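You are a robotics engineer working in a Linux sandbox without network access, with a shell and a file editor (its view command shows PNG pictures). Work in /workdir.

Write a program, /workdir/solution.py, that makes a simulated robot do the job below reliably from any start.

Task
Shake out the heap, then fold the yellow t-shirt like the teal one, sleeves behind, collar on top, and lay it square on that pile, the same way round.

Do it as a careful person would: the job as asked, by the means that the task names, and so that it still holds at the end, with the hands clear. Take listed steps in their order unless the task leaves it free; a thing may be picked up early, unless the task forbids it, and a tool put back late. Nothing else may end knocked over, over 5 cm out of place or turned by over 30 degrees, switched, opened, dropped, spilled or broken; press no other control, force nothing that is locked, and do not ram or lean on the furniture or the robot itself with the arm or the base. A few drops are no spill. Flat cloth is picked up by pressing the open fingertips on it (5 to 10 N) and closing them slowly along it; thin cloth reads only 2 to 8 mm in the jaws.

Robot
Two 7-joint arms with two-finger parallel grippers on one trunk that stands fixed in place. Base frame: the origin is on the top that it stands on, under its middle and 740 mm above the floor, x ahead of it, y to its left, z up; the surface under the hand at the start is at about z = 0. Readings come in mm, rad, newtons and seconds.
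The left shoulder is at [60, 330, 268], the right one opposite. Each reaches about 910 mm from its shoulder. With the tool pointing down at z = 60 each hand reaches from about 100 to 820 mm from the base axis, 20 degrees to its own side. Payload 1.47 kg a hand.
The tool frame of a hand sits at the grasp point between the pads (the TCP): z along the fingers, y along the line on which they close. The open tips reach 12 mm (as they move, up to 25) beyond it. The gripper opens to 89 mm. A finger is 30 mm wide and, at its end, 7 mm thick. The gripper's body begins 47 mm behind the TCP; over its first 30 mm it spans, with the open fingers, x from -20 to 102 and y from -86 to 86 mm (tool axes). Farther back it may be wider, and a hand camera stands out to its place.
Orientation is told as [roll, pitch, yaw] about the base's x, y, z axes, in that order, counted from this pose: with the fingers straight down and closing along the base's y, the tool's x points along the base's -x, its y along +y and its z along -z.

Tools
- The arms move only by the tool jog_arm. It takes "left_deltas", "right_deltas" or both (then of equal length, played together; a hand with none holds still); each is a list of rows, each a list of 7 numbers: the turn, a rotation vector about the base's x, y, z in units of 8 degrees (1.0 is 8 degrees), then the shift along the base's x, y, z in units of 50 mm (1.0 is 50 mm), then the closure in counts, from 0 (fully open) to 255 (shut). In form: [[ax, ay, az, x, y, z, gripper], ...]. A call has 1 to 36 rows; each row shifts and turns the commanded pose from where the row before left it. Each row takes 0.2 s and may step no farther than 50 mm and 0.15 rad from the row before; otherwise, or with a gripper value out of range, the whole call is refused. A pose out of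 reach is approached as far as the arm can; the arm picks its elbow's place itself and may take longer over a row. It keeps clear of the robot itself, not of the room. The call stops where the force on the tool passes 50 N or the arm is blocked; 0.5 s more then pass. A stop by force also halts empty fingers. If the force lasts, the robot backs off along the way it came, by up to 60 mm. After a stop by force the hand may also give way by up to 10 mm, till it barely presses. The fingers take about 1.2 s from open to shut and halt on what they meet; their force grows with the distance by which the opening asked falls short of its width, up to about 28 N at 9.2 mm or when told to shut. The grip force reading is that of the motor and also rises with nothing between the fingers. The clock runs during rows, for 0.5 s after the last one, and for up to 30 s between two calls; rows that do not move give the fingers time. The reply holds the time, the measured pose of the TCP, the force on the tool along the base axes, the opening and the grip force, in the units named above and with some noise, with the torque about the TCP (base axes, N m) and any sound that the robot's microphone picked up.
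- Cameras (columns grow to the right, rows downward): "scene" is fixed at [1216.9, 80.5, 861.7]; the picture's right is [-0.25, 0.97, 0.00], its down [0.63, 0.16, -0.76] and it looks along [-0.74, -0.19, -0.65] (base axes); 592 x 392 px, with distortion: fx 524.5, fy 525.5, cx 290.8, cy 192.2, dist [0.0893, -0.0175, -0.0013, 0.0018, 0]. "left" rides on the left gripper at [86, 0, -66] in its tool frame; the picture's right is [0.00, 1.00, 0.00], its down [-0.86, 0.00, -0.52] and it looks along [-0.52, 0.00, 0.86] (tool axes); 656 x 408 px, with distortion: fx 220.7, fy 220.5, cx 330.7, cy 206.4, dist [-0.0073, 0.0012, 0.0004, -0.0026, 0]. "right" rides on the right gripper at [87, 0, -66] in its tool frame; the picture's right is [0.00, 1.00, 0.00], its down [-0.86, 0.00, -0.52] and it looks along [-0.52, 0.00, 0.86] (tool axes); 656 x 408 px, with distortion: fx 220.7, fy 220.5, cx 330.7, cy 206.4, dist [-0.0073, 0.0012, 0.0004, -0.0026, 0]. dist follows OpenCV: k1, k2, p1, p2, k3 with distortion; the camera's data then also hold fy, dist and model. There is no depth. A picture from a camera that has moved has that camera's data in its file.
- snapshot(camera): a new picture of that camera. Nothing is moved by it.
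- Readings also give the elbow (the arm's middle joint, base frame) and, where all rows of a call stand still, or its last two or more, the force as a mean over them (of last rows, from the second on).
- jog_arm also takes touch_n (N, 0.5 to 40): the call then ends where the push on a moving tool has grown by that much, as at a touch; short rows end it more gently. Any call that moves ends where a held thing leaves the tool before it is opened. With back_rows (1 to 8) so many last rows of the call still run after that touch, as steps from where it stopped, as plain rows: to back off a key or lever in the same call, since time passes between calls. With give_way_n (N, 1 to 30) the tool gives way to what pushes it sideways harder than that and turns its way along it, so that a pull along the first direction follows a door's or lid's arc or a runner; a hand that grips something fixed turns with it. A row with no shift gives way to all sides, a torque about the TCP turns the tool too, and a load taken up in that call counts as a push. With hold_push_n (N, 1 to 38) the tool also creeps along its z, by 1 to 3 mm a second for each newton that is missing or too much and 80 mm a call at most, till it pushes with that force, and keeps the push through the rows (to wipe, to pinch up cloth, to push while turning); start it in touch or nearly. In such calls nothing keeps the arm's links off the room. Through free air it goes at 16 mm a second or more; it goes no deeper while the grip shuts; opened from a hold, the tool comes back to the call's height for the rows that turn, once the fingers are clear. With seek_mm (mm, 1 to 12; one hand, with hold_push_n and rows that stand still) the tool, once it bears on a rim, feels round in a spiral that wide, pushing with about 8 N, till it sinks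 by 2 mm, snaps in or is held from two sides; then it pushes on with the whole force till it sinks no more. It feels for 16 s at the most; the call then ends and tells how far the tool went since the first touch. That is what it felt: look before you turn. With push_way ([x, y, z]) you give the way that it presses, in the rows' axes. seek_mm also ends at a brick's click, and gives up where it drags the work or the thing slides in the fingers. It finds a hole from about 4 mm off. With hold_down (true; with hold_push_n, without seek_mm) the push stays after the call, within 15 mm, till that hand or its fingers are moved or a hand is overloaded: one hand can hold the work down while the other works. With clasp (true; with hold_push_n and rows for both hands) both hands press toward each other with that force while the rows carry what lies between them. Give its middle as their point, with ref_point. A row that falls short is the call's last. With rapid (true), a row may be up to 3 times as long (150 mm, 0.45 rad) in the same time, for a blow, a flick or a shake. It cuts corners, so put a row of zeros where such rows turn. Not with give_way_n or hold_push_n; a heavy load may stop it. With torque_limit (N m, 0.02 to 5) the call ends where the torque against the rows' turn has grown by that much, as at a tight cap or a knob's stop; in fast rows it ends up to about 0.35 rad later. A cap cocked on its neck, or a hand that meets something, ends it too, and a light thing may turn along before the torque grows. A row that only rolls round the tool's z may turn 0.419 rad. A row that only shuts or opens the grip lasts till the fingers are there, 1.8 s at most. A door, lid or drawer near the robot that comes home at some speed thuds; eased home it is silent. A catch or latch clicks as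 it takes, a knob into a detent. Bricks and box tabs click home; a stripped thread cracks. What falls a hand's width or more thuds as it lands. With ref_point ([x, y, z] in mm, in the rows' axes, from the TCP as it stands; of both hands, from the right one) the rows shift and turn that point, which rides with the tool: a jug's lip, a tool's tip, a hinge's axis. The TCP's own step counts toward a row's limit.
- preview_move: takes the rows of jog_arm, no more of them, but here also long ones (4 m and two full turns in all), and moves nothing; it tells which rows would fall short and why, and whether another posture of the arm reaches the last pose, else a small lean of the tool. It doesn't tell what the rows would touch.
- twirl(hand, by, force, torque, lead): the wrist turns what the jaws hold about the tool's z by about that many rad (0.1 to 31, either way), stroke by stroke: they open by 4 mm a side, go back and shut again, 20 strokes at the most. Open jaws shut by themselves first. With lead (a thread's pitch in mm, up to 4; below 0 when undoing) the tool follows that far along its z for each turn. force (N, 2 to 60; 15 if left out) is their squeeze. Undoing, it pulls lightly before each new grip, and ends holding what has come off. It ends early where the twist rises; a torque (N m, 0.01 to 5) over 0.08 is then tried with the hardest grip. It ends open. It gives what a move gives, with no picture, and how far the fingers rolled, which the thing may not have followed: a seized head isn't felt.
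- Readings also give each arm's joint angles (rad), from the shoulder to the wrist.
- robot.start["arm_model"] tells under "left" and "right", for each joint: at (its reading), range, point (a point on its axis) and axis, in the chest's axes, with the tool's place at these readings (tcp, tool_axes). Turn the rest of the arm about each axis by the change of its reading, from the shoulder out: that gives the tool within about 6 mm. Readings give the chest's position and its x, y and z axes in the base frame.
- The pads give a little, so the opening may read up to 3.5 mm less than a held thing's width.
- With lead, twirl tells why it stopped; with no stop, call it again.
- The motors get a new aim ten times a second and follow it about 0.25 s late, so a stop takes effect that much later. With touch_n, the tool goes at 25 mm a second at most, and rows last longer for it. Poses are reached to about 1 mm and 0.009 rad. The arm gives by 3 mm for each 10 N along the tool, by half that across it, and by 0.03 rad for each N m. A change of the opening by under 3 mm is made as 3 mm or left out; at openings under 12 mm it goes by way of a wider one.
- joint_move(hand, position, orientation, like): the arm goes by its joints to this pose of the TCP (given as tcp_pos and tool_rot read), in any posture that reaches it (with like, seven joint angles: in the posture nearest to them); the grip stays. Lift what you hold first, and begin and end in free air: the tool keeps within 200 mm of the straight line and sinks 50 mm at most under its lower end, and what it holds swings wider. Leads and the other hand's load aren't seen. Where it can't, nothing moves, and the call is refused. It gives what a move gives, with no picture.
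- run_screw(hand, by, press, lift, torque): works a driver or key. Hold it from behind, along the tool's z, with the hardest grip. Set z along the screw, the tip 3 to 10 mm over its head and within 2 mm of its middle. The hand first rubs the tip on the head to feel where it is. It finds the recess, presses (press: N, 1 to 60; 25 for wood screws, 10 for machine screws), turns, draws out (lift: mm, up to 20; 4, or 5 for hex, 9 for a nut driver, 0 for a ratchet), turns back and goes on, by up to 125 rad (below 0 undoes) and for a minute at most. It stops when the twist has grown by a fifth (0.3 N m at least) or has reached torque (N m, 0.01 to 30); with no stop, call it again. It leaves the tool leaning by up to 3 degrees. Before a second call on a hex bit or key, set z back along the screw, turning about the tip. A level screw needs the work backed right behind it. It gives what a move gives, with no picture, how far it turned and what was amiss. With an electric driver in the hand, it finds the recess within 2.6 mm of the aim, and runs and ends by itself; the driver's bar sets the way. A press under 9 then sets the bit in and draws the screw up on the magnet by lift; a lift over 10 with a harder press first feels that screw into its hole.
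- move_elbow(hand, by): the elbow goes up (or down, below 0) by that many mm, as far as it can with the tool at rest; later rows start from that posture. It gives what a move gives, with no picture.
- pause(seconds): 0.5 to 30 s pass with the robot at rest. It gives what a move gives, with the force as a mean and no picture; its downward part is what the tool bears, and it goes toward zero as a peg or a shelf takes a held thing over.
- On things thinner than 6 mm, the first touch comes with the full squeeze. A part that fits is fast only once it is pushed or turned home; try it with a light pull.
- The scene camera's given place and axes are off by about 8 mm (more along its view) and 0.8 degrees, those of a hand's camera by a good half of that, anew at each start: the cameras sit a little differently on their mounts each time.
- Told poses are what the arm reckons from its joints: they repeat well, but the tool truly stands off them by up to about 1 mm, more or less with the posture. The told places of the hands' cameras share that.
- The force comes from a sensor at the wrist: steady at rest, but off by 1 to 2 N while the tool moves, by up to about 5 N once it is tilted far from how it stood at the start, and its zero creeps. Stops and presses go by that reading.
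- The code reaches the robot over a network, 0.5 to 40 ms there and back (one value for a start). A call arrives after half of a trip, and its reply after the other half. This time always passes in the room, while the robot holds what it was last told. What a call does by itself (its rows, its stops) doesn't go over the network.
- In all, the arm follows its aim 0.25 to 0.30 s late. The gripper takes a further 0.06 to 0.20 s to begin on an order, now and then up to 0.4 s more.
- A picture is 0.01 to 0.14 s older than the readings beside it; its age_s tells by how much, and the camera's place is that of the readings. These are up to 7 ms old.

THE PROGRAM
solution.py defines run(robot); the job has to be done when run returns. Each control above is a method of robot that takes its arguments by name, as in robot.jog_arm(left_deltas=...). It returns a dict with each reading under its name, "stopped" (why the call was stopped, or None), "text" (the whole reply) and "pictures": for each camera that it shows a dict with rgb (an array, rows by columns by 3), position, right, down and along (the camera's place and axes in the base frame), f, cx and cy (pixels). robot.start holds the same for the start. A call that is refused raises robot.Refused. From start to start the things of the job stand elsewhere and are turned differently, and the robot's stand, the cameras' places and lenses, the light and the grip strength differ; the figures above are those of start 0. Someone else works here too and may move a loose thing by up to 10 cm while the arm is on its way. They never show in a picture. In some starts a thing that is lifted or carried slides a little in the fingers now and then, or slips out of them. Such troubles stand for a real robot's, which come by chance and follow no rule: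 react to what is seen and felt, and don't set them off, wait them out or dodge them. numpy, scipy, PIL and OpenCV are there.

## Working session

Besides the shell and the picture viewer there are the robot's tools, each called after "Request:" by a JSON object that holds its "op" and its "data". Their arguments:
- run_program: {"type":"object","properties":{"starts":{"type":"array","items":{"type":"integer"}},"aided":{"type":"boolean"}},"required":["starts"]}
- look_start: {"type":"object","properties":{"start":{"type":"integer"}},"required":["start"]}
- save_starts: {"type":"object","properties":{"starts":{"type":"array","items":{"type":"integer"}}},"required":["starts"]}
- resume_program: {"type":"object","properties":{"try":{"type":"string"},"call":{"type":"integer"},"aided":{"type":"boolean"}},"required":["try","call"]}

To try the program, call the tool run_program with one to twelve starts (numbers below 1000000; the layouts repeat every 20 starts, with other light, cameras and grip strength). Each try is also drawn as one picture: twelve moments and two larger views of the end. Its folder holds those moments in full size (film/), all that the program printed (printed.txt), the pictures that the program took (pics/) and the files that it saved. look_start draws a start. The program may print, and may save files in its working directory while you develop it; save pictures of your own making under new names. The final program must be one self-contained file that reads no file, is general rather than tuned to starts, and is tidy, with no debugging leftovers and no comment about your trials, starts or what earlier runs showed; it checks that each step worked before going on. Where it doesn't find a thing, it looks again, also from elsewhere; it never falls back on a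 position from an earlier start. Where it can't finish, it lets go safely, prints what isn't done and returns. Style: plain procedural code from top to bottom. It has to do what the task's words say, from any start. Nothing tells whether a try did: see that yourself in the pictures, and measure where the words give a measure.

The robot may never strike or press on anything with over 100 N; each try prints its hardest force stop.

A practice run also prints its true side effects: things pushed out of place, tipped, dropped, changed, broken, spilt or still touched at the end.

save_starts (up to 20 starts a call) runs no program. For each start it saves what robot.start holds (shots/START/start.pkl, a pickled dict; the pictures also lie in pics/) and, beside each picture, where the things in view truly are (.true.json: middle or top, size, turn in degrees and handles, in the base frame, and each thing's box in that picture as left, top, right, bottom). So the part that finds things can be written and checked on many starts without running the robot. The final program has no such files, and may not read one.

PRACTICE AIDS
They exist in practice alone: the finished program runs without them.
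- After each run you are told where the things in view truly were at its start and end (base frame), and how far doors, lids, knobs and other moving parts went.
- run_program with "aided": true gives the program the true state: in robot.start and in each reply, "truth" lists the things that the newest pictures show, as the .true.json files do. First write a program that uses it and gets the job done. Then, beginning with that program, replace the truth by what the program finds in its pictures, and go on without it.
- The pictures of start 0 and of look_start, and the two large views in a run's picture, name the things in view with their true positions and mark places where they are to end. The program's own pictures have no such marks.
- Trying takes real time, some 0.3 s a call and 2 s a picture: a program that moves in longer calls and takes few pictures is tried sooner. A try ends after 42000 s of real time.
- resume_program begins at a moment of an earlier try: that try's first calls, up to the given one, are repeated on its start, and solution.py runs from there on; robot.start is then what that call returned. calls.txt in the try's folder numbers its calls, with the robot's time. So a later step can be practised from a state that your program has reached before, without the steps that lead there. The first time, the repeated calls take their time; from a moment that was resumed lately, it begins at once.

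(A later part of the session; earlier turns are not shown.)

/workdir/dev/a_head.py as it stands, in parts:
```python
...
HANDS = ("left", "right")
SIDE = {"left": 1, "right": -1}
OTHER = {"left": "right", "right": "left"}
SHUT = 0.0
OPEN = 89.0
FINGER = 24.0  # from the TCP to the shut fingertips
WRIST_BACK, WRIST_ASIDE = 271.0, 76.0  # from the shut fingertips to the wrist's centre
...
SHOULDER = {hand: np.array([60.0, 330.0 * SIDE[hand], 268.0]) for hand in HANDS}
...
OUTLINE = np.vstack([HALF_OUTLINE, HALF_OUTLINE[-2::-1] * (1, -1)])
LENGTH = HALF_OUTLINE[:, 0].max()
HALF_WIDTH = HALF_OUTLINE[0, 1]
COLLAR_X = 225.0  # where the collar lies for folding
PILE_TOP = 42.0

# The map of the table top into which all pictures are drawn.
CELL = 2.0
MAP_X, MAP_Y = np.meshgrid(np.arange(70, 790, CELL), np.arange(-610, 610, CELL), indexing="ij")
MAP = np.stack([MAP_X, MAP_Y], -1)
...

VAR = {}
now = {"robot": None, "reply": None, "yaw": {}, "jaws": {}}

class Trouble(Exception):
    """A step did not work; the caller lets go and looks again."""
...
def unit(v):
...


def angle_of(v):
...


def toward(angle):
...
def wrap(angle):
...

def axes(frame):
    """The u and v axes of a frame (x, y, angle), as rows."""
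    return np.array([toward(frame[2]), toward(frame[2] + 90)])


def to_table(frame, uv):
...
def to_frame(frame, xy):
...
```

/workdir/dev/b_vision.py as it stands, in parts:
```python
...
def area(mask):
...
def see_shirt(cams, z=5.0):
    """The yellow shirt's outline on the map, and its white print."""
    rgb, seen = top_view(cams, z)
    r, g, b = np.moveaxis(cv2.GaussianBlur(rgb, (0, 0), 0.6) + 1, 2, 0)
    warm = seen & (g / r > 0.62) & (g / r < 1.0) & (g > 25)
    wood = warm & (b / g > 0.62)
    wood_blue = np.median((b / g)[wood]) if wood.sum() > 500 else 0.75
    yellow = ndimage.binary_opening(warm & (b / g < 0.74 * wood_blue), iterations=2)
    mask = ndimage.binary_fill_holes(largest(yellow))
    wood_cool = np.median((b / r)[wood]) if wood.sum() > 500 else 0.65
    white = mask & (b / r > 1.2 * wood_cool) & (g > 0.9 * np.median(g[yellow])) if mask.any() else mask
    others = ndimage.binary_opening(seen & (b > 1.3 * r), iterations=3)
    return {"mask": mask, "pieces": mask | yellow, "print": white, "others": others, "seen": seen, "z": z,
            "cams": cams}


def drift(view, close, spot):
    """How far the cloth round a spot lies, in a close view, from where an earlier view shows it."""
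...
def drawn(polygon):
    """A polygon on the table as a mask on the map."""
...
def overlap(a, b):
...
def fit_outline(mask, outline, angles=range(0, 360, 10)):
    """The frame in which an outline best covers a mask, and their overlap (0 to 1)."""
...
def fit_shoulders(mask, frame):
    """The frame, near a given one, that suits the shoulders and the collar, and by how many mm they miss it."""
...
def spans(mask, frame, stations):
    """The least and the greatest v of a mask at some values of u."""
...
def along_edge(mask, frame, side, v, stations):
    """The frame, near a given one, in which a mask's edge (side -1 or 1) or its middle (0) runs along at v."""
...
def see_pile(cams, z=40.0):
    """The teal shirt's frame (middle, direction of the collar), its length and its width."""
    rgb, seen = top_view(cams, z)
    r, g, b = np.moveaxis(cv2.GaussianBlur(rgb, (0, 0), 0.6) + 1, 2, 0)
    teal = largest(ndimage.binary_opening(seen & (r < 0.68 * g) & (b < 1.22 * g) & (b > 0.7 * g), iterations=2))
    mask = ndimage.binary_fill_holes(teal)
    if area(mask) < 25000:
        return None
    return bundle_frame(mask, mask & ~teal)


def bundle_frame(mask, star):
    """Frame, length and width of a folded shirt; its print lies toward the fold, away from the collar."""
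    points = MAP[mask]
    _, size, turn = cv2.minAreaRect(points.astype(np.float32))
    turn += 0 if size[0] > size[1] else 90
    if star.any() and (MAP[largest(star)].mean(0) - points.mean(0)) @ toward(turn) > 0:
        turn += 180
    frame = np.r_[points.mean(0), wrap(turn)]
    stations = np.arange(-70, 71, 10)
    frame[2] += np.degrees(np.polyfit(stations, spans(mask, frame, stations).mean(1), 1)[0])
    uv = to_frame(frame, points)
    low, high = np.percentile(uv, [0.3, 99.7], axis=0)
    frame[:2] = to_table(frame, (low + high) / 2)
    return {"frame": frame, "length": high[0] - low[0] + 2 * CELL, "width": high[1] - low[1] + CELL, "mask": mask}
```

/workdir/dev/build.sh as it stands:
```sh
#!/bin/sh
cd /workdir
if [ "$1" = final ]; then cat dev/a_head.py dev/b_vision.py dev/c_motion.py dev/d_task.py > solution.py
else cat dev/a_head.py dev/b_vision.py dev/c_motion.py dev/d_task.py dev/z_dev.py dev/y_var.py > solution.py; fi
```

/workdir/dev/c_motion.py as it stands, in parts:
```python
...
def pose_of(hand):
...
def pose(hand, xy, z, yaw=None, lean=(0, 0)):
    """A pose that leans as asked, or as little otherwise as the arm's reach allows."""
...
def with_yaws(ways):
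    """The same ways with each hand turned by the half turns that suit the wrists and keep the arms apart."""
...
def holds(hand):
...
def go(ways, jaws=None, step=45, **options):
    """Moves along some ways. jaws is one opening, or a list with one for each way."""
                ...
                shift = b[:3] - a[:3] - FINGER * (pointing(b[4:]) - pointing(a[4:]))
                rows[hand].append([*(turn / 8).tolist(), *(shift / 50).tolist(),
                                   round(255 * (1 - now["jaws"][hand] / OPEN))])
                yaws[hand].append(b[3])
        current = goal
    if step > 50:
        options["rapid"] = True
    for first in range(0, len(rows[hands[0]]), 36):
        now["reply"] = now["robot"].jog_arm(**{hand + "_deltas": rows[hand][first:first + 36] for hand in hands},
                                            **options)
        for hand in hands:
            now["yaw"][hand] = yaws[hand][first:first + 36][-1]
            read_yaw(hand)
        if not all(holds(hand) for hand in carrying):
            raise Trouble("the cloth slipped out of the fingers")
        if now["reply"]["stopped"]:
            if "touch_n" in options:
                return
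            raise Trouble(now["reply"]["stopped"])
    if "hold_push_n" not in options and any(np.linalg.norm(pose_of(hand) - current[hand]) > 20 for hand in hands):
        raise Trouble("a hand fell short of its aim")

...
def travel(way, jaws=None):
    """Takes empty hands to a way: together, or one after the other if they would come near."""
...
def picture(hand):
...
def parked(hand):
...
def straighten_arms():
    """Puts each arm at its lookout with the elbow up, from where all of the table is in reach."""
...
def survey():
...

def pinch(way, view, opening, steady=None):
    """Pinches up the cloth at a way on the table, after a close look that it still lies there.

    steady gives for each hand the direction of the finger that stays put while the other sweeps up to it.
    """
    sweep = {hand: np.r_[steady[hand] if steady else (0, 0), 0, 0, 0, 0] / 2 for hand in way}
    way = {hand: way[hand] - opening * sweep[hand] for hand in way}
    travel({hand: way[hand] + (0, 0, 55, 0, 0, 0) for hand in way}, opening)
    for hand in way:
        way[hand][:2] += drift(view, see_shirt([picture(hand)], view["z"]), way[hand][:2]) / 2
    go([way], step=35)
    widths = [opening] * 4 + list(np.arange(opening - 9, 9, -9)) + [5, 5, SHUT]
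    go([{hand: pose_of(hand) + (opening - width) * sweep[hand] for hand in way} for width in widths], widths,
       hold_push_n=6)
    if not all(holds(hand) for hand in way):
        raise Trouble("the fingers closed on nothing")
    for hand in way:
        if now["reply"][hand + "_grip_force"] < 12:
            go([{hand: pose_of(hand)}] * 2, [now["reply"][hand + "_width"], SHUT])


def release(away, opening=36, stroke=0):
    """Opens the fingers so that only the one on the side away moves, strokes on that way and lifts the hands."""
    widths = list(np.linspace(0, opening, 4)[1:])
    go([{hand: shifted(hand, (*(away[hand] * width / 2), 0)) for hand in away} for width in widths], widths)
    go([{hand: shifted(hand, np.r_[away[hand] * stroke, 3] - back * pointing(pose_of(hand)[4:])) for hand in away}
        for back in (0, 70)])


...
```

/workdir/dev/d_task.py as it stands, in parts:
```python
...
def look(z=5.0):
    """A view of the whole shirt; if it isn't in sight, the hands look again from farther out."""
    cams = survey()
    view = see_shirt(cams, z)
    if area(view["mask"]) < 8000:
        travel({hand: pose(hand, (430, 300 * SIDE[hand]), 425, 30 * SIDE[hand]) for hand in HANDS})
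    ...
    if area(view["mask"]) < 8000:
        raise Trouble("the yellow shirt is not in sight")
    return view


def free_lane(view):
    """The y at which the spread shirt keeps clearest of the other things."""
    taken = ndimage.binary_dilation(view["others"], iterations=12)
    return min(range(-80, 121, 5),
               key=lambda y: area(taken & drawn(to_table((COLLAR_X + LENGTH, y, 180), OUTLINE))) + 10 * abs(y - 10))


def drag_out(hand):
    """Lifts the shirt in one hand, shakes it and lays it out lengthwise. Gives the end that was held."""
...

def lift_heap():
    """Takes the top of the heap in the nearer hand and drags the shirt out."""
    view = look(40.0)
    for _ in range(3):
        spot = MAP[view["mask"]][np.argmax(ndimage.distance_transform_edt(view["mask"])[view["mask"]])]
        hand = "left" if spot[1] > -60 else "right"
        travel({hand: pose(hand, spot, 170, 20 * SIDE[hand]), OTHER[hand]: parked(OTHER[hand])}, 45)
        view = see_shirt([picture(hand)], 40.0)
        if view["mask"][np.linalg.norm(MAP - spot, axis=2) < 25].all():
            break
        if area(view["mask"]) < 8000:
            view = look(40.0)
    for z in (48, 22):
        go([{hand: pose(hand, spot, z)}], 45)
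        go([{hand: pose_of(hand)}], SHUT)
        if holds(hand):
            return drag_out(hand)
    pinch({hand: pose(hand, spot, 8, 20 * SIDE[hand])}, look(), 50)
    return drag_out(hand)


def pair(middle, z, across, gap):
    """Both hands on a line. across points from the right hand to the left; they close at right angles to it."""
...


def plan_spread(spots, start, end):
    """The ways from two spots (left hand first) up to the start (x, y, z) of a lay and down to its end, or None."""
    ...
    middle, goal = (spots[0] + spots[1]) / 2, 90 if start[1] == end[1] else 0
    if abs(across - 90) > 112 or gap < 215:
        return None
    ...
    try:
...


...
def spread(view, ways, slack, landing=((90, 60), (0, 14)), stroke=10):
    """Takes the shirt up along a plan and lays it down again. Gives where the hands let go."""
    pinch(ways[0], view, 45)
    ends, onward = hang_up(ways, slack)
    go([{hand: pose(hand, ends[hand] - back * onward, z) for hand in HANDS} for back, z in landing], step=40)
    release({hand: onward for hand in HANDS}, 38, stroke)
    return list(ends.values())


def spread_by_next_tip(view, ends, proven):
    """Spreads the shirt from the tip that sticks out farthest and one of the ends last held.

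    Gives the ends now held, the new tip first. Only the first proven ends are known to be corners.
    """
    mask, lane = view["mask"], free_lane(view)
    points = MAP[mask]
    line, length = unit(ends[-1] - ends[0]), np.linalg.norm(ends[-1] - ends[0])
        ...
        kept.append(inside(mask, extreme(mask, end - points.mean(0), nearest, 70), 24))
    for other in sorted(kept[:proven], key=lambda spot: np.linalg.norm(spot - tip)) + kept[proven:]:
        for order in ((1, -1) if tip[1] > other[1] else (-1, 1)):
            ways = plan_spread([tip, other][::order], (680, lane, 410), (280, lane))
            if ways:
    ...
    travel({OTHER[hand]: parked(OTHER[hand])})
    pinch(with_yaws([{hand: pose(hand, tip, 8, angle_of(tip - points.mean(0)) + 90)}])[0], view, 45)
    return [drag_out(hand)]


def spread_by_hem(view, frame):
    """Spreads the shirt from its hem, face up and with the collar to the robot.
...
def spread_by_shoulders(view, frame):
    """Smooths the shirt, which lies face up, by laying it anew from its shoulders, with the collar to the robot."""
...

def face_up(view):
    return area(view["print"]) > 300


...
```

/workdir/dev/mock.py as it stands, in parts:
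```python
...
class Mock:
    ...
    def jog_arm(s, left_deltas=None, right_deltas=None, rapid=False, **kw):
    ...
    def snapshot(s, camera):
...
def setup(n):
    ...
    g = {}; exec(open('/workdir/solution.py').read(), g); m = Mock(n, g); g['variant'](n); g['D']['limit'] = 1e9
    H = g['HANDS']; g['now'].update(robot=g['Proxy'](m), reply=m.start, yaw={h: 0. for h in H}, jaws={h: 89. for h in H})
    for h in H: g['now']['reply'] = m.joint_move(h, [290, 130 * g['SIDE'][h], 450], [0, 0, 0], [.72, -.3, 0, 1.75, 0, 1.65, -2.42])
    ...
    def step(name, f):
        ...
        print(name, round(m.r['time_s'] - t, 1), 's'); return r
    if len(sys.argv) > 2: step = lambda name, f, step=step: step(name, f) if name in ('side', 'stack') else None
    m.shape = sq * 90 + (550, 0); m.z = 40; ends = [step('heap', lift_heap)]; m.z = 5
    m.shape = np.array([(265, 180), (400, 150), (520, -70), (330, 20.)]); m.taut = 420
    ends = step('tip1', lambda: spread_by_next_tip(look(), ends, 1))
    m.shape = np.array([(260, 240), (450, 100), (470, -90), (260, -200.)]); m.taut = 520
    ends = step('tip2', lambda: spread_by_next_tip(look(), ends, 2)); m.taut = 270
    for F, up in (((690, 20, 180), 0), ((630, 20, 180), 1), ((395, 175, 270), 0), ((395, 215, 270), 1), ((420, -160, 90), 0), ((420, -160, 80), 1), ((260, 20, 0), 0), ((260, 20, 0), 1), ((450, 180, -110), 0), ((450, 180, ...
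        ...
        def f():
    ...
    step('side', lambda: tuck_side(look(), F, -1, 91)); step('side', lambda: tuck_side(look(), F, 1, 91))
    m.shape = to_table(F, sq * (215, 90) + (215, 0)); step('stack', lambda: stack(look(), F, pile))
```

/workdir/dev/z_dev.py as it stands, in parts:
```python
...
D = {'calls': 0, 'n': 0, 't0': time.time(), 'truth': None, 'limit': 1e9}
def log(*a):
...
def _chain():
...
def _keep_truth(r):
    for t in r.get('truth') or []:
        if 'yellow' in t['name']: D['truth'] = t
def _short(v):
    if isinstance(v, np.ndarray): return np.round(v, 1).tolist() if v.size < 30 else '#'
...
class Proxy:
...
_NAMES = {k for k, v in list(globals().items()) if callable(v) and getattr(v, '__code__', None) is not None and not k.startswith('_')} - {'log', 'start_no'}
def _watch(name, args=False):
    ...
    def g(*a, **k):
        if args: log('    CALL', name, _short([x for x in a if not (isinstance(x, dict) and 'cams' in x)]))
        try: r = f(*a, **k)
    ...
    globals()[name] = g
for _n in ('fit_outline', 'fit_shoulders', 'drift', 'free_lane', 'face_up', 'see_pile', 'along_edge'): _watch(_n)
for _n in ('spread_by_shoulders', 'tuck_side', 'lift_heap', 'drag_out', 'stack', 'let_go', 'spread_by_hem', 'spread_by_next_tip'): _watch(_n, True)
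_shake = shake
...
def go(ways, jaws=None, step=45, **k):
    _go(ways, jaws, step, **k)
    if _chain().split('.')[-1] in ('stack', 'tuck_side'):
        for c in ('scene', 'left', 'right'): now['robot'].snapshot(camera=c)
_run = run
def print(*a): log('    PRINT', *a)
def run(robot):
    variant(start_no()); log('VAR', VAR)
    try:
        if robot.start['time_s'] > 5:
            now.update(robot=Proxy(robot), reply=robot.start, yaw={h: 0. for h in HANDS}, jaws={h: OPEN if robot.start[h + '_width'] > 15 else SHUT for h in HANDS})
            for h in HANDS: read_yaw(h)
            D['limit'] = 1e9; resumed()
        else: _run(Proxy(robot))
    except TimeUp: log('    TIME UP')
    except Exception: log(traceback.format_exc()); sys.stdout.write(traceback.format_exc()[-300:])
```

View /workdir/tmp/m0.png

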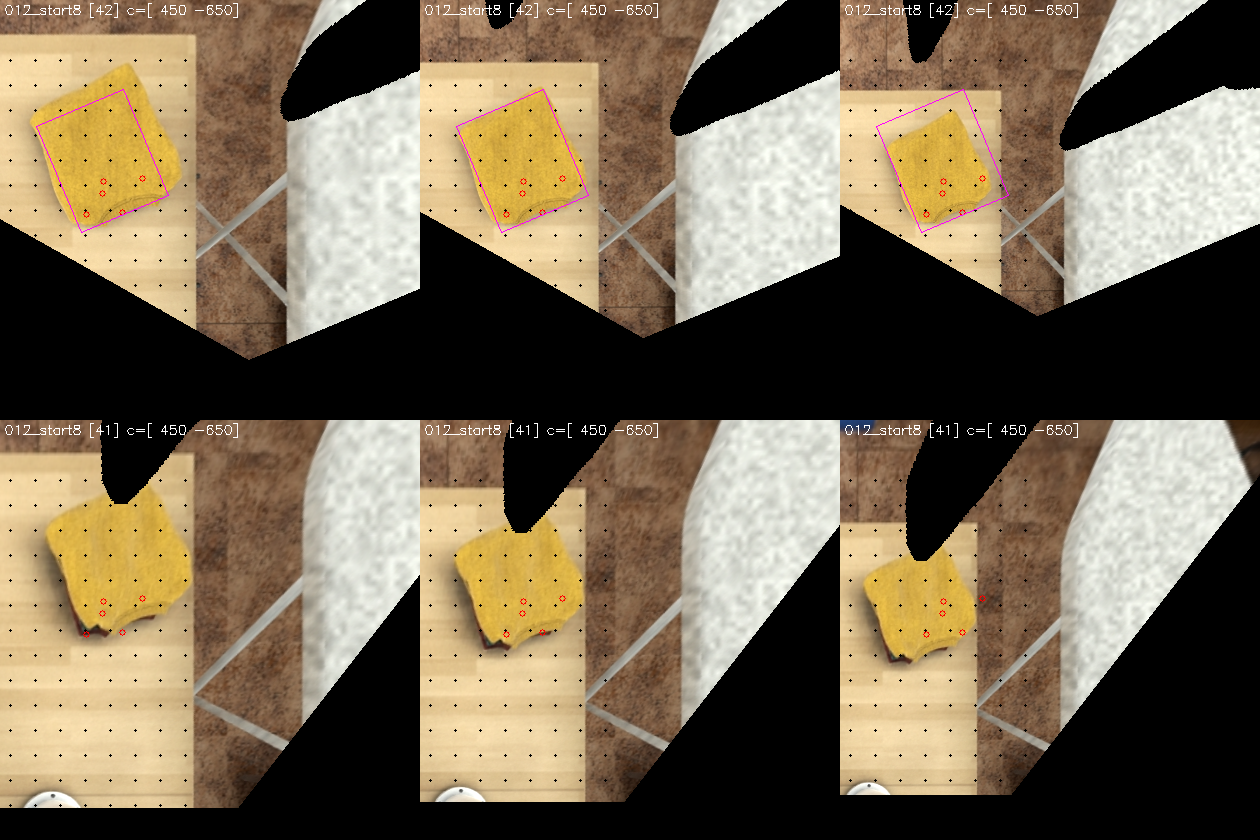

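```bash
cd /workdir; cp -r dev tmp/dev_v4; python3 - <<'E'
p='dev/a_head.py'; s=open(p).read()
s=s.replace('''PILE_TOP = 42.0
''','''PILE_TOP = 42.0
LEFT_REACH = 835.0  # from the left shoulder to the farthest place at which that hand lays cloth on the pile
PATIENCE = 1200.0  # seconds after which nothing is begun anew
''')
s=s.replace('''now = {"robot": None, "reply": None, "yaw": {}, "jaws": {}}''','''now = {"robot": None, "reply": None, "yaw": {}, "jaws": {}, "others": None, "slides": []}''')
s=s.replace('''def axes(frame):''','''def distance(a, b):
    return np.linalg.norm(np.subtract(a, b), axis=-1)


def axes(frame):''')
open(p,'w').write(s)

p='dev/b_vision.py'; s=open(p).read()
s=s.replace('''    return {"mask": mask, "pieces": mask | yellow, "print": white, "others": others, "seen": seen, "z": z,
            "cams": cams}
''','''    return {"mask": mask, "pieces": mask | yellow, "print": white, "others": others, "seen": seen, "z": z}


def face_up(view):
    return area(view["print"]) > 300


def near_others(view, margin):
    """Where the map is within a margin of the other things; the first view counts too, as the shirt may hide them."""
    return CELL * ndimage.distance_transform_edt(~(view["others"] | now["others"])) < margin


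def crowded(view, spot):
    """Whether fingers that come down at a spot might meet one of the other things."""
    return near_others(view, 42)[distance(MAP, spot) < CELL].any()
''')
s=s.replace('''    return {"frame": frame, "length": high[0] - low[0] + 2 * CELL, "width": high[1] - low[1] + CELL, "mask": mask}''','''    return {"frame": frame, "size": high - low + (2 * CELL, CELL), "mask": mask}''')
s=s.replace('''    return bundle_frame(mask, mask & ~teal)


def bundle_frame(mask, star):
    """Frame, length and width of a folded shirt; its print lies toward the fold, away from the collar."""
    points = MAP[mask]
''','''    points, star = MAP[mask], mask & ~teal
''')
s=s.replace('''    """The teal shirt's frame (middle, direction of the collar), its length and its width."""''','''    """The teal shirt's frame and size, or None. Its u axis points away from the print, to the collar."""''')
open(p,'w').write(s)

p='dev/c_motion.py'; s=open(p).read()
s=s.replace('''        now["reply"] = now["robot"].jog_arm(**{hand + "_deltas": rows[hand][first:first + 36] for hand in hands},
                                            **options)
''','''        try:
            now["reply"] = now["robot"].jog_arm(**{hand + "_deltas": rows[hand][first:first + 36] for hand in hands},
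                                                **options)
        except now["robot"].Refused as refusal:
            raise Trouble(refusal)
''')
a=s.index('def pinch('); b=s.index('def release(')
s=s[:a]+'''def pinch(way, view, steady=None):
    """Pinches up the cloth at a way on the table, after a close look that it still lies there.

    steady is the direction of the fingers that stay put while the others sweep up to them.
    """
    sweep = np.r_[(0, 0) if steady is None else steady, 0, 0, 0, 0] / 2
    way = {hand: way[hand] - PINCH * sweep for hand in way}
    gently = {"touch_n": 8} if any(crowded(view, way[hand][:2]) for hand in way) else {}
    widths = [PINCH] * 4 + list(np.arange(PINCH - 9, 9, -9)) + [5, 5, SHUT]
    for push in (6, 8, 10):
        travel({hand: way[hand] + (0, 0, 85 if gently else 55, 0, 0, 0) for hand in way}, PINCH)
        shifts = {hand: drift(view, see_shirt([picture(hand)], view["z"]), way[hand][:2]) / 2 for hand in way}
        go([{hand: way[hand] + (*shifts[hand], 0, 0, 0, 0) for hand in way}], step=35, **gently)
        go([{hand: pose_of(hand) + (PINCH - width) * sweep for hand in way} for width in widths], widths,
           hold_push_n=push)
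        for hand in way:
            if holds(hand) and now["reply"][hand + "_grip_force"] < 12:
                go([{hand: pose_of(hand)}] * 2, [now["reply"][hand + "_width"], SHUT])
        way = {hand: way[hand] for hand in way if not holds(hand)}
        if not way:
            return
        release({hand: np.zeros(2) for hand in way})
    raise Trouble("the fingers closed on nothing")


'''+s[b:]
s=s.replace("def release(away, opening=36, stroke=0):","def release(away, stroke=0):").replace("widths = list(np.linspace(0, opening, 4)[1:])","widths = [12, 24, 36]")
open(p,'w').write(s)
p='dev/a_head.py'; s=open(p).read()
s=s.replace('''OPEN = 89.0
''','''PINCH = 45.0  # the opening from which cloth is pinched up
OPEN = 89.0
''')
open(p,'w').write(s)

p='dev/d_task.py'; s=open(p).read()
s=s.replace('''        raise Trouble("the yellow shirt is not in sight")
    return view
''','''        raise Trouble("the yellow shirt is not in sight")
    if now["others"] is None:
        now["others"] = view["others"]
    return view
''')
s=s.replace('''    taken = ndimage.binary_dilation(view["others"], iterations=12)
''','''    taken = near_others(view, 22)
''')
a=s.index('def lift_heap('); b=s.index('def pair(')
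s=s[:a]+'''def lift_heap():
    """Takes the top of the heap in the nearer hand and drags the shirt out."""
    view = look(40.0)
    for _ in range(3):
        spot = MAP[view["mask"]][np.argmax(ndimage.distance_transform_edt(view["mask"])[view["mask"]])]
        hand = "left" if spot[1] > -60 else "right"
        travel({hand: pose(hand, spot, 170, 20 * SIDE[hand]), OTHER[hand]: parked(OTHER[hand])}, PINCH)
        view = see_shirt([picture(hand)], 40.0)
        if view["mask"][distance(MAP, spot) < 25].all():
            break
        if area(view["mask"]) < 8000:
            view = look(40.0)
    go([{hand: pose(hand, spot, 48)}], PINCH, **({"touch_n": 5} if crowded(view, spot) else {}))
    go([{hand: pose_of(hand)}], SHUT)
    if not holds(hand):
        pinch({hand: pose(hand, spot, 8)}, view)
    return drag_out(hand)


'''+s[b:]
s=s.replace('''def plan_spread(spots, start, end):''','''def plan_spread(view, spots, start, end):''')
s=s.replace('''    if abs(across - 90) > 112 or gap < 215:''','''    if abs(across - 90) > 112 or gap < 215 or any(crowded(view, spot) for spot in spots):''')
s=s.replace("plan_spread([","plan_spread(view, [").replace("plan_spread(spots","plan_spread(view, spots")
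s=s.replace("pinch(ways[0], view, 45)","pinch(ways[0], view)").replace("for hand in HANDS}, 38, stroke)","for hand in HANDS}, stroke)")
s=s.replace("def spread_by_next_tip(view, ends, proven):","def spread_by_next_tip(view, ends, proven, stuck):")
s=s.replace('''    Gives the ends now held, the new tip first. Only the first proven ends are known to be corners.
    """
    mask, lane = view["mask"], free_lane(view)
''','''    Gives the ends now held, the new tip first. Only the first proven ends are known to be corners; of these
    the nearer is taken, or the farther if that got nowhere.
    """
    mask, lane = view["mask"] & ~near_others(view, 46), free_lane(view)
    if area(mask) < 8000:
        return [lift_heap()]
''')
s=s.replace('''key=lambda spot: np.linalg.norm(spot - tip)) + kept[proven:]:''','''key=lambda spot: distance(spot, tip), reverse=stuck) + kept[proven:]:''')
s=s.replace("+ 90)}])[0], view, 45)","+ 90)}])[0], view)")
a=s.index('def face_up(')
s=s[:a]+'''def lies_flat(view, frame):
    """Whether the shirt's body lies flat, face up and with its collar to the robot."""
    body = drawn(to_table(frame, np.clip(OUTLINE, (0, -150), (LENGTH, 150))))
    return (face_up(view) and area(view["mask"] & body) > 0.945 * area(body)
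            and abs(wrap(frame[2] - 180)) < 12 and abs(frame[0] - LENGTH - COLLAR_X) < 50)


def shake_out():
    """Gets the shirt to lie open and face up, with its collar to the robot. Gives that view and its frame."""
    ends, proven, by_hem, smoothed, fits = [], 0, 0, 0, []
    for _ in range(30):
        view = look()
        frame, fit = fit_outline(view["mask"], OUTLINE)
        by_shoulders, miss = fit_shoulders(view["mask"], frame)
        if smoothed and lies_flat(view, frame) and fit > 0.9 - 0.03 * smoothed:
            return view, frame
        if now["reply"]["time_s"] > PATIENCE:
            break
        try:
            laid = None
            if fit > 0.7 and face_up(view) and miss < 6.5 + 4 * by_hem:
                laid = spread_by_shoulders(view, by_shoulders)
                smoothed, by_hem = (smoothed + 1, 0) if laid else (smoothed, by_hem)
            if fit > 0.7 and not laid:
                laid = spread_by_hem(view, frame)
                by_hem += bool(laid)
            if laid:
                ends, proven, fits = laid, 2, []
            elif ends:
                stuck = len(fits) >= 3 and fit < fits[-2] + 0.06
                fits = [] if stuck else fits + [fit]
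                ends = spread_by_next_tip(view, ends, max(proven, 1), stuck)
                proven = min(proven + 1, len(ends))
            else:
                ends, proven = [lift_heap()], 0
        except Trouble as trouble:
            print("Trying again:", trouble)
            ends = let_go() or ends
            proven = min(proven, len(ends))
    raise Trouble("the shirt does not lie open")


# ---------------------------------------------------------------- folding

def tuck_side(view, frame, side, crease):
    """Pinches up a crease along v = side * crease and lays it down again with the side and its sleeve under it."""
    uv = to_frame(frame, MAP[view["mask"]]) * (1, side)
    hem = uv[abs(uv[:, 1] - crease) < 22, 0].min() + 21
    shoulder = uv[abs(uv[:, 1] - crease - 20) < 4, 0].max() - 17
    along, inward = axes(frame) * [[1], [-side]]
    far_hand = "left" if inward[1] < 0 else "right"
    spots = {far_hand: to_table(frame, (hem, side * (crease - 24))),
             OTHER[far_hand]: to_table(frame, (shoulder, side * (crease - 24)))}
    apart = {far_hand: -along, OTHER[far_hand]: along}
    arc = ((0, 8), (10, 58), (47, 112), (105, 146), (154, 155), (30, 30), (-6, 12))
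    ways = with_yaws([{hand: pose(hand, spots[hand] + shift * inward + 2 * bool(shift) * apart[hand], z, frame[2])
                       for hand in HANDS} for shift, z in arc])
    pinch(ways[0], view, inward)
    go(ways[1:-2], step=35)
    go(ways[-2:], step=30)
    release({hand: -inward for hand in HANDS}, 15)


def look_at_tucks(frame, least, greatest):
    """A view and the frame of the shirt, which is to lie flat between two values of v."""
    view = look(8.0)
    frame, fit = fit_outline(view["mask"], np.clip(OUTLINE, (0, least), (LENGTH, greatest)), [frame[2]])
    if fit < 0.84 or not face_up(view):
        raise Trouble("a side is not folded neatly")
    return view, frame


def fold_sides(view, frame, width):
    """Tucks both sides under, so that a strip of the given width is left. Gives its view and its frame."""
    frame = along_edge(view["mask"], frame, 0, 0, np.arange(30, 221, 10))
    tuck_side(view, frame, -1, width / 2)
    view, frame = look_at_tucks(frame, -width / 2, np.inf)
    frame = along_edge(view["mask"], frame, -1, -width / 2, np.arange(50, 371, 20))
    tuck_side(view, frame, 1, width / 2)
    view, frame = look_at_tucks(frame, -width / 2, width / 2)
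    frame = along_edge(view["mask"], frame, 0, 0, np.arange(50, 371, 20))
    if np.abs(to_frame(frame, MAP[view["mask"]])[:, 1]).max() > width / 2 + 24:
        raise Trouble("a sleeve sticks out")
    return view, frame


# ---------------------------------------------------------------- stacking

def picture_from_above(spot):
    travel({"right": pose("right", spot - (40, 0), 300, -30)}, OPEN)
    return picture("right")


def find_pile():
    """The teal shirt, from a look straight at it; if it isn't in sight, the right hand looks from farther out."""
    pile = see_pile(survey())
    for spot in ((400, -400), (600, -400)):
        pile = pile or see_pile([picture_from_above(np.array(spot))])
    pile = pile and see_pile([picture_from_above(pile["frame"][:2])])
    if not pile:
        raise Trouble("the teal shirt is not in sight")
    return pile


def slide_pile(pile, shift, lean):
    """Pushes the pile along one of its axes, low down, with the right hand's open fingers."""
    onward, length = unit(shift), np.linalg.norm(shift)
    touch = pile["frame"][:2] - (np.abs(axes(pile["frame"]) @ onward) @ pile["size"] / 2 + 23) * onward
    ways = with_yaws([{"right": pose("right", touch + along * onward, z, angle_of(onward), lean * onward)}
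                      for along, z in ((-28, 130), (-28, 65), (-28, 6), (length, 6), (length - 20, 10),
                                       (length - 40, 130))])
    travel(ways[0], 60)
    go(ways[1:2])
    go(ways[2:3], touch_n=6)
    if pose_of("right")[2] > 14:
        raise Trouble("something is in the way beside the pile")
    go(ways[3:4], step=16)
    pile["frame"][:2] += shift
    go(ways[4:])


def bring_pile_near(strip):
    """Slides the pile, if need be, till the left hand reaches its far corner. Gives the pile."""
    keep_off = ndimage.binary_dilation(strip["mask"], iterations=25)
    for _ in range(4):
        pile = find_pile()
        corner = to_table(pile["frame"], 16 - pile["size"] / 2)
        if distance(corner, SHOULDER["left"][:2]) < LEFT_REACH:
            return pile
        outline = to_table(pile["frame"], CORNERS * pile["size"] / 2)
        shift = min((length * axis for length in range(25, 241, 5) for axis in axes(pile["frame"]) * [[1], [-1]]),
                    key=lambda s: np.linalg.norm(s) + area(keep_off & drawn(outline + s)) / 20
                    + 5 * max(distance(corner + s, SHOULDER["left"][:2]) + 18 - LEFT_REACH, 0))
        slide_pile(pile, shift, 0)
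        now["slides"].append(shift)
    raise Trouble("the pile is out of the left hand's reach")


def stack(view, frame, pile):
    """Lifts the strip by its middle, which folds it in half, and lays it on the pile with the collar on top."""
    length = pile["size"][0] + 8
    crease = np.percentile(to_frame(frame, MAP[view["mask"]])[:, 0], 99.8) - length
    half_gap = max(np.ptp(spans(view["mask"], frame, [crease])) / 2 - 17, 70)
    hang, held = length - 22, 19 - length / 2

    def both(place, u, z):
        yaw = frame[2] + 90 + wrap(place[2] - frame[2])
        return {hand: pose(hand, to_table(place, (u, -SIDE[hand] * half_gap)), z, yaw, lean * toward(place[2] + 90))
                for hand, lean in (("left", 17), ("right", -5))}

    def plan():
        return with_yaws([both(frame, crease + shift, z) for shift, z in ((0, 10), (25, 80), (80, 165), (135, hang + 45))]
                         + [both(pile["frame"], held + behind, PILE_TOP + z) for behind, z in
                            ((hang + 30, hang + 30), (hang + 30, hang + 5), (45, 42), (0, 18))])

    ways = plan()
    pinch(ways[0], view)
    go(ways[1:5], step=35)
    again = see_pile([picture("right")])
    if again and area(again["mask"]) > 0.9 * area(pile["mask"]) and overlap(again["mask"], pile["mask"]) < 0.78:
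        pile["frame"] = again["frame"]
        ways = plan()
    go(ways[5:], step=30)
    release({hand: -toward(pile["frame"][2]) for hand in HANDS}, 15)


def lies_square(pile):
    """Whether the yellow shirt lies on the pile, face up, square and true to its edges."""
    survey()
    view = see_shirt([picture_from_above(pile["frame"][:2])], PILE_TOP + 14)
    if not face_up(view):
        return False
    uv = to_frame(pile["frame"], MAP[view["mask"]])
    edges, half = np.array([-uv.min(0), uv.max(0)]), pile["size"] / 2 + 7
    return (np.abs(edges - half).max() < 19 and np.abs(edges.mean(0) - half).max() < 12
            and area(view["mask"]) > 0.82 * edges.sum(0).prod())


def put_pile_back(pile):
    while now["slides"]:
        slide_pile(pile, -now["slides"][-1], 20)
        now["slides"].pop()


# ---------------------------------------------------------------- the job

def let_go():
    """Lays out on the table whatever is still held and opens both hands. Gives the end that was held, if any."""
    for keeper in [hand for hand in HANDS if holds(hand)][:1] + [None]:
        try:
            for hand in HANDS:
                if hand != keeper and (holds(hand) or pose_of(hand)[2] < 100):
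                    release({hand: np.zeros(2)})
            return [drag_out(keeper)] if keeper else []
        except Trouble:
            continue
    return []


def run(robot):
    now.update(robot=robot, reply=robot.start, yaw={hand: 0.0 for hand in HANDS}, jaws={hand: OPEN for hand in HANDS},
               others=None, slides=[])
    straighten_arms()
    pile, done = None, False
    for _ in range(6):
        try:
            view, frame = shake_out()
            pile = find_pile()
            view, frame = fold_sides(view, frame, pile["size"][1] - 3)
            pile = bring_pile_near(view)
            stack(view, frame, pile)
            done = lies_square(pile)
        except Trouble as trouble:
            print("That did not work:", trouble)
            let_go()
        if done or now["reply"]["time_s"] > PATIENCE - 300:
            break
    try:
        put_pile_back(pile)
        done = lies_square(pile) if done else False
    except Trouble as trouble:
        print("Not done: the pile is not back in its place;", trouble)
        let_go()
    survey()
    if not done:
        print("Not done: the yellow shirt does not lie folded and square on the pile.")
'''
open(p,'w').write(s)
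p='dev/a_head.py'; s=open(p).read()
s=s.replace('''COLLAR_X =''','''CORNERS = np.array([(-1, -1), (1, -1), (1, 1), (-1, 1)])
COLLAR_X =''')
s=s.replace("VAR = {}\n","")
open(p,'w').write(s)

p='dev/z_dev.py'; s=open(p).read()
s=s.replace("'face_up', 'see_pile', 'along_edge'): _watch(_n)","'see_pile', 'along_edge', 'lies_flat', 'lies_square'): _watch(_n)")
s=s.replace("'stack', 'let_go',","'stack', 'let_go', 'slide_pile',").replace("isinstance(x, dict) and 'cams' in x","isinstance(x, dict) and 'seen' in x")
s=s.replace("""    if _chain().split('.')[-1] in ('stack', 'tuck_side'):
        for c in ('scene', 'left', 'right'): now['robot'].snapshot(camera=c)""","""    if _chain().split('.')[-1] in ('stack', 'tuck_side', 'slide_pile'):
        for c in D.get('extra', ('scene',)): now['robot'].snapshot(camera=c)""")
s=s.replace("; log('VAR', VAR)","")
s=s.replace("jaws={h: OPEN if robot.start[h + '_width'] > 15 else SHUT for h in HANDS})","jaws={h: OPEN if robot.start[h + '_width'] > 15 else SHUT for h in HANDS}, others=None, slides=[])")
s=s.replace("""    except TimeUp: log""","""        inspect()
    except TimeUp: log""")
s=s.replace("_run = run\n","""_run = run
def inspect():
    t = D.get('teal')
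    if not t: return
    F = np.r_[t['centre'][:2], t['yaw'] + 90]; D['limit'] = 1e9
    for turn in (0, 90):
        back = toward(F[2] - turn)
        travel(with_yaws([{"right": np.r_[F[:2] + 215 * back, 110, angle_of(-back), 22 * -back]}])[0], OPEN)
        picture("right")
    survey()
_NAMES.add('inspect')
""")
s=s.replace("        if 'yellow' in t['name']: D['truth'] = t","        if 'yellow' in t['name']: D['truth'] = t\n        if 'teal' in t['name']: D['teal'] = t")
open(p,'w').write(s)

p='dev/mock.py'; s=open(p).read()
s=s.replace("jaws={h: 89. for h in H})","jaws={h: 89. for h in H}, others=None, slides=[])")
s=s.replace("look(), ends, 1))","look(), ends, 1, False))").replace("look(), ends, 2))","look(), ends, 2, True))")
s=s.replace("if name in ('side', 'stack')","if name in ('side', 'stack', 'near', 'back', 'check')")
s=s.replace("""step('stack', lambda: stack(look(), F, pile))""","""v = look(); teal = [t for t in m.things if 'teal' in t['name']][0]
    def slide(p, s, lean, f=g['slide_pile']): f(p, s, lean); teal['centre'][0] += s[0]; teal['centre'][1] += s[1]; print('    slid', s.round(), pose_of('right').round())
    g['slide_pile'] = slide
    pile = step('near', lambda: bring_pile_near(v)); step('stack', lambda: stack(v, F, pile))
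    m.shape = to_table(pile['frame'], sq * (112, 93)); m.z = 56; m.star = pile['frame'][:2]; print(step('check', lambda: lies_square(pile))); step('back', lambda: put_pile_back(pile)); g['D']['teal'] = teal; g['inspect']()""")
open(p,'w').write(s)
E
cat > dev/y_var.py <<'E'


def variant(n):
    D['limit'] = 520
def resumed():
    pass
E
sh dev/build.sh; python3 dev/mock.py 3; for n in 0 1 2 6 7 8 9 13 16 17 19; do echo == $n $(python3 dev/mock.py $n f 2>&1); done
```

```text
heap 14.0 s
tip1 25.3 s
tip2 25.9 s
hem [690.  20. 180.] 0 23.9 s
    ends [533. 188.  87. 180.] [ 257.  188.   88. -180.]
hem [630.  20. 180.] 1 24.3 s
    ends [708. 133.  88.  90.] [ 708. -134.   88.  -90.]
shoulders [630.  20. 180.] 1 21.9 s
    ends [255. 128.  83.  90.] [ 255. -128.   83.  -90.]
hem [395. 175. 270.] 0 24.9 s
    ends [708. 134.  88. 270.] [ 708. -135.   88.  -90.]
hem [395. 215. 270.] 1 3.3 s
    ends [290. 130. 426.   0.] [ 290. -131.  426.    0.]
shoulders [395. 215. 270.] 1 24.5 s
    ends [255. 128.  83.  90.] [ 255. -128.   83. -270.]
hem [ 420. -160.   90.] 0 26.1 s
    ends [708. 134.  88.  90.] [ 708. -133.   88. -270.]
hem [ 420. -160.   80.] 1 26.1 s
    ends [708. 134.  88.  90.] [ 708. -134.   88.  -90.]
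shoulders [ 420. -160.   80.] 1 1.7 s
    ends [290. 130. 426.  -0.] [ 290. -130.  426.    0.]
hem [260.  20.   0.] 0 19.9 s
    ends [708. 133.  88.  90.] [ 708. -134.   88.  -90.]
hem [260.  20.   0.] 1 24.1 s
    ends [534. 188.  87. 180.] [ 256.  188.   88. -180.]
shoulders [260.  20.   0.] 1 4.3 s
    ends [290. 130. 426.   0.] [ 290. -130.  426.    0.]
hem [ 450.  180. -110.] 0 24.7 s
    ends [534. 188.  87.  -0.] [ 256.  188.   88. -180.]
hem [ 450.  180. -110.] 1 25.3 s
    ends [708. 135.  88.  90.] [ 708. -134.   88.  -90.]
shoulders [ 450.  180. -110.] 1 24.3 s
    ends [255. 128.  83.  90.] [ 255. -128.   83.  -90.]
side 14.8 s
side 16.6 s
    slid [-206.   39.] [ 594. -423.  130. -191.    0.    0.]
near 14.9 s
stack 16.3 s
check 7.6 s
True
    slid [206. -39.] [ 469. -400.  130. -191.   20.   -4.]
back 8.9 s
== 0 side 14.4 s side 16.6 s near 1.8 s stack 16.1 s check 7.2 s True back 0.0 s REACH inspect.travel right (107, 14, array([ 232., -271., 132.]), array([ 0., -22., -22.]), array([ 1.88, -0.52, -0.86, 2.98, -1.1 , 1.1 , -0.78]))
== 1 side 14.4 s side 16.6 s near 1.8 s stack 15.9 s check 4.2 s True back 0.0 s REACH inspect.travel right (12, 2, array([ 235., -394., 132.]), array([ -0., 22., -164.]), array([-1.6 , -1.79, 0.72, 3.12, 1.09, 1.92, -1.77])) REACH inspect.travel right (13, 2, array([ 265., -338., 133.]), array([ 10., 15., -145.]), array([-0.89, -1.79, 0.87, 3.12, 1.1 , 1.63, -1.44]))
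== 2 side 14.6 s side 16.6 s slid [-40. 6.] [ 613. -410. 130. -188. 0. 0.] near 12.5 s stack 16.3 s check 7.4 s True slid [40. -6.] [ 319. -369. 130. -188. 15. -2.] back 6.7 s REACH inspect.travel right (60, 14, array([ 518., -170., 132.]), array([ 0., -22., -98.]), array([-0.2 , 1.03, 1.26, 1.79, 1.89, -1.51, -2.99])) REACH inspect.survey.travel right (270, 36, array([ 290., -130., 450.]), array([ 0., -0., 0.]), array([-0.13, 1.07, 2.68, 2.61, 2.36, -1.51, -2.99]))
== 6 side 14.8 s side 16.6 s slid [ 12. 155.] [ 540. -454. 130. -95. 0. 0.] near 12.5 s stack 16.1 s check 7.4 s True slid [ -12. -155.] [ 551. -308. 130. -95. -2. -20.] back 7.3 s
== 7 side 14.8 s side 16.6 s slid [-18. 144.] [ 611. -444. 130. -83. 0. 0.] near 12.1 s stack 16.3 s check 7.4 s True slid [ 18. -144.] [ 592. -289. 130. -83. 2. -20.] back 6.9 s
== 8 side 14.6 s side 16.6 s slid [-18. 41.] [ 589. -531. 130. -67. 0. 0.] near 10.7 s stack 16.5 s check 4.4 s True slid [ 18. -41.] [ 489. -296. 130. -67. 8. -18.] back 5.7 s
== 9 side 14.6 s side 16.6 s slid [-94. 48.] [ 569. -437. 130. -207. 0. 0.] near 13.5 s stack 15.9 s check 7.2 s True slid [ 94. -48.] [ 363. -332. 130. -207. 18. -9.] back 7.7 s
== 13 side 14.6 s side 16.6 s slid [-93. 19.] [ 517. -470. 130. -191. 0. 0.] near 13.3 s stack 16.7 s check 7.6 s True REACH put_pile_back.slide_pile right (96, 16, array([ 186., -402., 41.]), array([ 4., 32., 170.]), array([-2.59, -1.73, 1.27, 3.08, 1.52, 2.22, -2.31])) REACH put_pile_back.slide_pile right (68, 11, array([ 198., -404., 24.]), array([ 8., 41., 172.]), array([-0.56, -0.35, 0.27, 3.08, 2.81, 0.15, -2.87])) slid [ 93. -19.] [ 280. -423. 130. -191. 12. -1.] back 8.7 s REACH inspect.travel right (56, 13, array([ 489., -235., 132.]), array([ 0., -22., -101.]), array([ 2.76, -0.94, -1.86, 2. , 1.93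, -1.44, -2.95])) REACH inspect.survey.travel right (280, 38, array([ 290., -130., 450.]), array([ 0., 0., -0.]), array([ 2.97, -1.01, -0.47, 2.67, 2.31, -1.44, -2.95]))
== 16 side 14.8 s side 16.6 s slid [-182. 32.] [ 547. -452. 130. -190. 0. 0.] near 14.5 s stack 16.5 s check 7.6 s True REACH put_pile_back.slide_pile right (108, 18, array([ 209., -390., 22.]), array([ 8., 48., 174.]), array([-0.55, -0.26, 0.23, 2.99, 2.36, 0.2 , -2.46])) REACH put_pile_back.slide_pile right (90, 15, array([ 225., -393., 22.]), array([ 7., 46., 173.]), array([-0.86, -0.29, 0.72, 2.99, 2.56, 0.22, -2.46])) slid [182. -32.] [ 397. -425. 130. -190. 20. -3.] back 9.9 s
== 17 side 14.8 s side 16.6 s slid [-27. 42.] [ 657. -503. 130. -58. 0. 0.] near 11.1 s stack 16.5 s check 4.2 s True slid [ 27. -42.] [ 524. -291. 130. -58. 11. -17.] back 5.7 s
== 19 side 14.6 s side 16.6 s slid [-132. 28.] [ 645. -385. 130. -192. 0. 0.] near 13.7 s stack 16.1 s check 7.4 s True slid [132. -28.] [ 447. -343. 130. -192. 20. -4.] back 8.1 s
```

```bash
cd /workdir; python3 - <<'E'
p='dev/d_task.py'; s=open(p).read()
a=s.index('def bring_pile_near('); b=s.index('def stack(')
s=s[:a]+'''def plan_slides(pile, limit):
    """The shifts, to the left and to the robot, that bring the pile's far corner into the left hand's reach.

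    The pile is to stay right of y = limit, with room for the right hand to push it back.
    """
    frame, half = pile["frame"], pile["size"] / 2

    def beyond_reach(u, v):
        return distance(to_table(frame, (u, v) - half + 16), SHOULDER["left"][:2]) - LEFT_REACH

    def cost(uv):
        u, v = uv
        cramped = 300 - distance(to_table(frame, (u + half[0] + 51, v)), SHOULDER["right"][:2]) if u else 0
        over = to_table(frame, uv + CORNERS * half)[:, 1].max() - limit
        return u - v + 100 * np.count_nonzero(uv) + 8 * np.maximum((beyond_reach(u, v) + 12, cramped, over), 0).sum()

    if beyond_reach(0, 0) < 0:
        return []
    lengths = [0, *range(30, 241, 5)]
    u, v = min(((u, -v) for u in lengths for v in lengths if u or v), key=cost)
    return [length * axis for length, axis in zip((v, u), axes(frame)[::-1]) if length]


def bring_pile_near(strip):
    """Slides the pile, if need be, to where both hands reach all over it. Gives the pile."""
    for _ in range(4):
        pile = find_pile()
        shifts = plan_slides(pile, MAP_Y[strip["mask"]].min() - 50)
        if not shifts:
            return pile
        for shift in shifts:
            slide_pile(pile, shift, 0)
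            now["slides"].append(shift)
    raise Trouble("the pile is out of the left hand's reach")


'''+s[b:]
s=s.replace("(-28, 6), (length, 6), (length - 20, 10),","(-28, 7), (length, 7), (length - 20, 10),")
open(p,'w').write(s)
p='dev/z_dev.py'; s=open(p).read()
s=s.replace("""        travel(with_yaws([{"right": np.r_[F[:2] + 215 * back, 110, angle_of(-back), 22 * -back]}])[0], OPEN)
        picture("right")
    survey()""","""        xy = F[:2] + 215 * back; h = "right" if distance(xy, SHOULDER["right"][:2]) > 330 else "left"
        survey()
        if h == "left": travel({"right": pose("right", (420, -560), 420, -60)})
        travel({h: pose(h, xy, 110, angle_of(-back), 22 * -back)} if h == "left" else with_yaws([{h: pose(h, xy, 110, angle_of(-back), 22 * -back)}])[0], OPEN)
        picture(h)
    survey()""")
s=s.replace("for turn in (0, 90):","for turn in (90,):")
open(p,'w').write(s)
E
sh dev/build.sh; for n in 0 1 2 3 4 5 6 7 8 9 10 11 12 13 14 15 16 17 18 19; do echo == $n $(python3 dev/mock.py $n f 2>&1 | grep -v ^side); done
```

```text
== 0 near 1.8 s stack 16.1 s check 7.2 s True back 0.0 s
== 1 near 1.8 s stack 15.9 s check 4.2 s True back 0.0 s
== 2 slid [ 5. 35.] [ 470. -507. 130. -98. 0. 0.] near 10.7 s stack 16.1 s check 7.4 s True slid [ -5. -35.] [ 507. -243. 130. -98. -3. -20.] back 5.7 s
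== 3 slid [16. 84.] [ 623. -495. 130. -101. 0. 0.] slid [-128. 24.] [ 688. -354. 130. -191. 0. 0.] near 19.6 s stack 16.1 s check 7.6 s True slid [128. -24.] [ 485. -316. 130. -191. 20. -4.] slid [-16. -84.] [ 663. -282. 130. -101. -4. -20.] back 14.6 s
== 4 near 2.0 s stack 16.1 s check 4.6 s True back 0.0 s
== 5 slid [15. 79.] [ 453. -507. 130. -101. 0. 0.] near 11.3 s stack 16.1 s check 7.6 s True slid [-15. -79.] [ 493. -289. 130. -101. -4. -20.] back 6.3 s
== 6 slid [ 12. 150.] [ 539. -459. 130. -95. 0. 0.] near 12.5 s stack 16.1 s check 7.4 s True slid [ -12. -150.] [ 551. -307. 130. -95. -2. -20.] back 7.3 s
== 7 slid [-17. 139.] [ 612. -449. 130. -83. 0. 0.] near 12.1 s stack 16.3 s check 7.4 s True slid [ 17. -139.] [ 592. -289. 130. -83. 2. -20.] back 6.9 s
== 8 slid [-14. 32.] [ 593. -540. 130. -67. 0. 0.] near 10.5 s stack 16.5 s check 4.4 s True slid [ 14. -32.] [ 489. -296. 130. -67. 8. -18.] back 5.5 s
== 9 slid [34. 67.] [ 479. -476. 130. -117. 0. 0.] slid [-58. 29.] [ 639. -388. 130. -207. 0. 0.] near 18.6 s stack 15.7 s check 7.2 s True slid [ 58. -29.] [ 396. -265. 130. -27. 18. -9.] slid [-34. -67.] [ 582. -274. 130. -117. -9. -18.] back 12.4 s
== 10 near 2.0 s stack 16.5 s check 4.2 s True back 0.0 s
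== 11 near 2.0 s stack 16.3 s check 7.4 s True back 0.0 s
== 12 near 2.0 s stack 16.3 s check 7.4 s True back 0.0 s
== 13 slid [17. 83.] [ 432. -520. 130. -101. 0. 0.] near 11.5 s stack 16.3 s check 7.6 s True slid [-17. -83.] [ 474. -308. 130. -101. -4. -20.] back 6.5 s
== 14 near 2.0 s stack 16.7 s check 4.4 s True back 0.0 s
== 15 slid [-14. 32.] [ 626. -506. 130. -67. 0. 0.] near 10.5 s stack 16.3 s check 4.4 s True slid [ 14. -32.] [ 522. -261. 130. -67. 8. -18.] back 5.5 s
== 16 slid [ 36. 207.] [ 573. -396. 130. -100. 0. 0.] near 12.9 s stack 15.9 s check 7.6 s True slid [ -36. -207.] [ 589. -305. 130. -100. -3. -20.] back 7.9 s
== 17 slid [-24. 38.] [ 659. -507. 130. -58. 0. 0.] near 11.1 s stack 16.5 s check 4.2 s True slid [ 24. -38.] [ 524. -291. 130. -58. 11. -17.] back 5.7 s
== 18 slid [ 8. 54.] [ 463. -512. 130. -98. 0. 0.] near 11.1 s stack 16.3 s check 7.4 s True slid [ -8. -54.] [ 498. -268. 130. -98. -3. -20.] back 6.1 s
== 19 slid [ 6. 29.] [ 587. -496. 130. -102. 0. 0.] slid [-103. 22.] [ 680. -362. 130. -192. 0. 0.] near 18.2 s stack 16.1 s check 7.4 s True slid [103. -22.] [ 453. -314. 130. -192. 20. -4.] slid [ -6. -29.] [ 643. -231. 130. -102. -4. -20.] back 13.6 s
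```

```bash
cd /workdir; python3 - <<'E'
p='dev/d_task.py'; s=open(p).read()
s=s.replace('''    pile["frame"][:2] += shift
''','''    pile["frame"][:2] += shift
    now["slid"] += shift
''')
s=s.replace('''            now["slides"].append(shift)
''','')
s=s.replace('''    while now["slides"]:
        slide_pile(pile, -now["slides"][-1], 20)
        now["slides"].pop()
''','''    for axis in axes(pile["frame"]):
        if abs(now["slid"] @ axis) > 15:
            slide_pile(pile, -(now["slid"] @ axis) * axis, 20)
''')
s=s.replace("slides=[])","slid=np.zeros(2))").replace("        put_pile_back(pile)\n        done = lies_square(pile) if done else False\n","        if now[\"slid\"].any():\n            put_pile_back(pile)\n            done = done and lies_square(pile)\n")
open(p,'w').write(s)
for p in ('dev/z_dev.py','dev/mock.py'):
    s=open(p).read().replace("slides=[])","slid=np.zeros(2))"); open(p,'w').write(s)
p='dev/a_head.py'; s=open(p).read().replace('"slides": []','"slid": None'); open(p,'w').write(s)
E
cat > dev/y_var.py <<'E'


def variant(n):
    D['limit'] = 520
def resumed():
    globals().update(face_up=lambda v: True, LEFT_REACH=815)
    view = look(); frame = fit_outline(view['mask'], OUTLINE)[0]
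    pile = find_pile()
    view, frame = fold_sides(view, frame, pile["size"][1] - 3)
    slide_pile(pile, 45 * toward(pile['frame'][2]), 0)
    pile = bring_pile_near(view)
    stack(view, frame, pile)
    lies_square(pile); put_pile_back(pile); lies_square(pile)
E
sh dev/build.sh; python3 dev/mock.py 9 f
```

```text
side 14.6 s
side 16.6 s
    slid [34. 67.] [ 479. -476.  130. -117.    0.    0.]
    slid [-58.  29.] [ 639. -388.  130. -207.    0.    0.]
near 18.6 s
stack 15.7 s
check 7.2 s
True
    slid [ 58. -30.] [ 397. -265.  130.  -27.   18.   -9.]
    slid [-34. -66.] [ 582. -274.  130. -117.   -9.  -18.]
back 12.4 s
```

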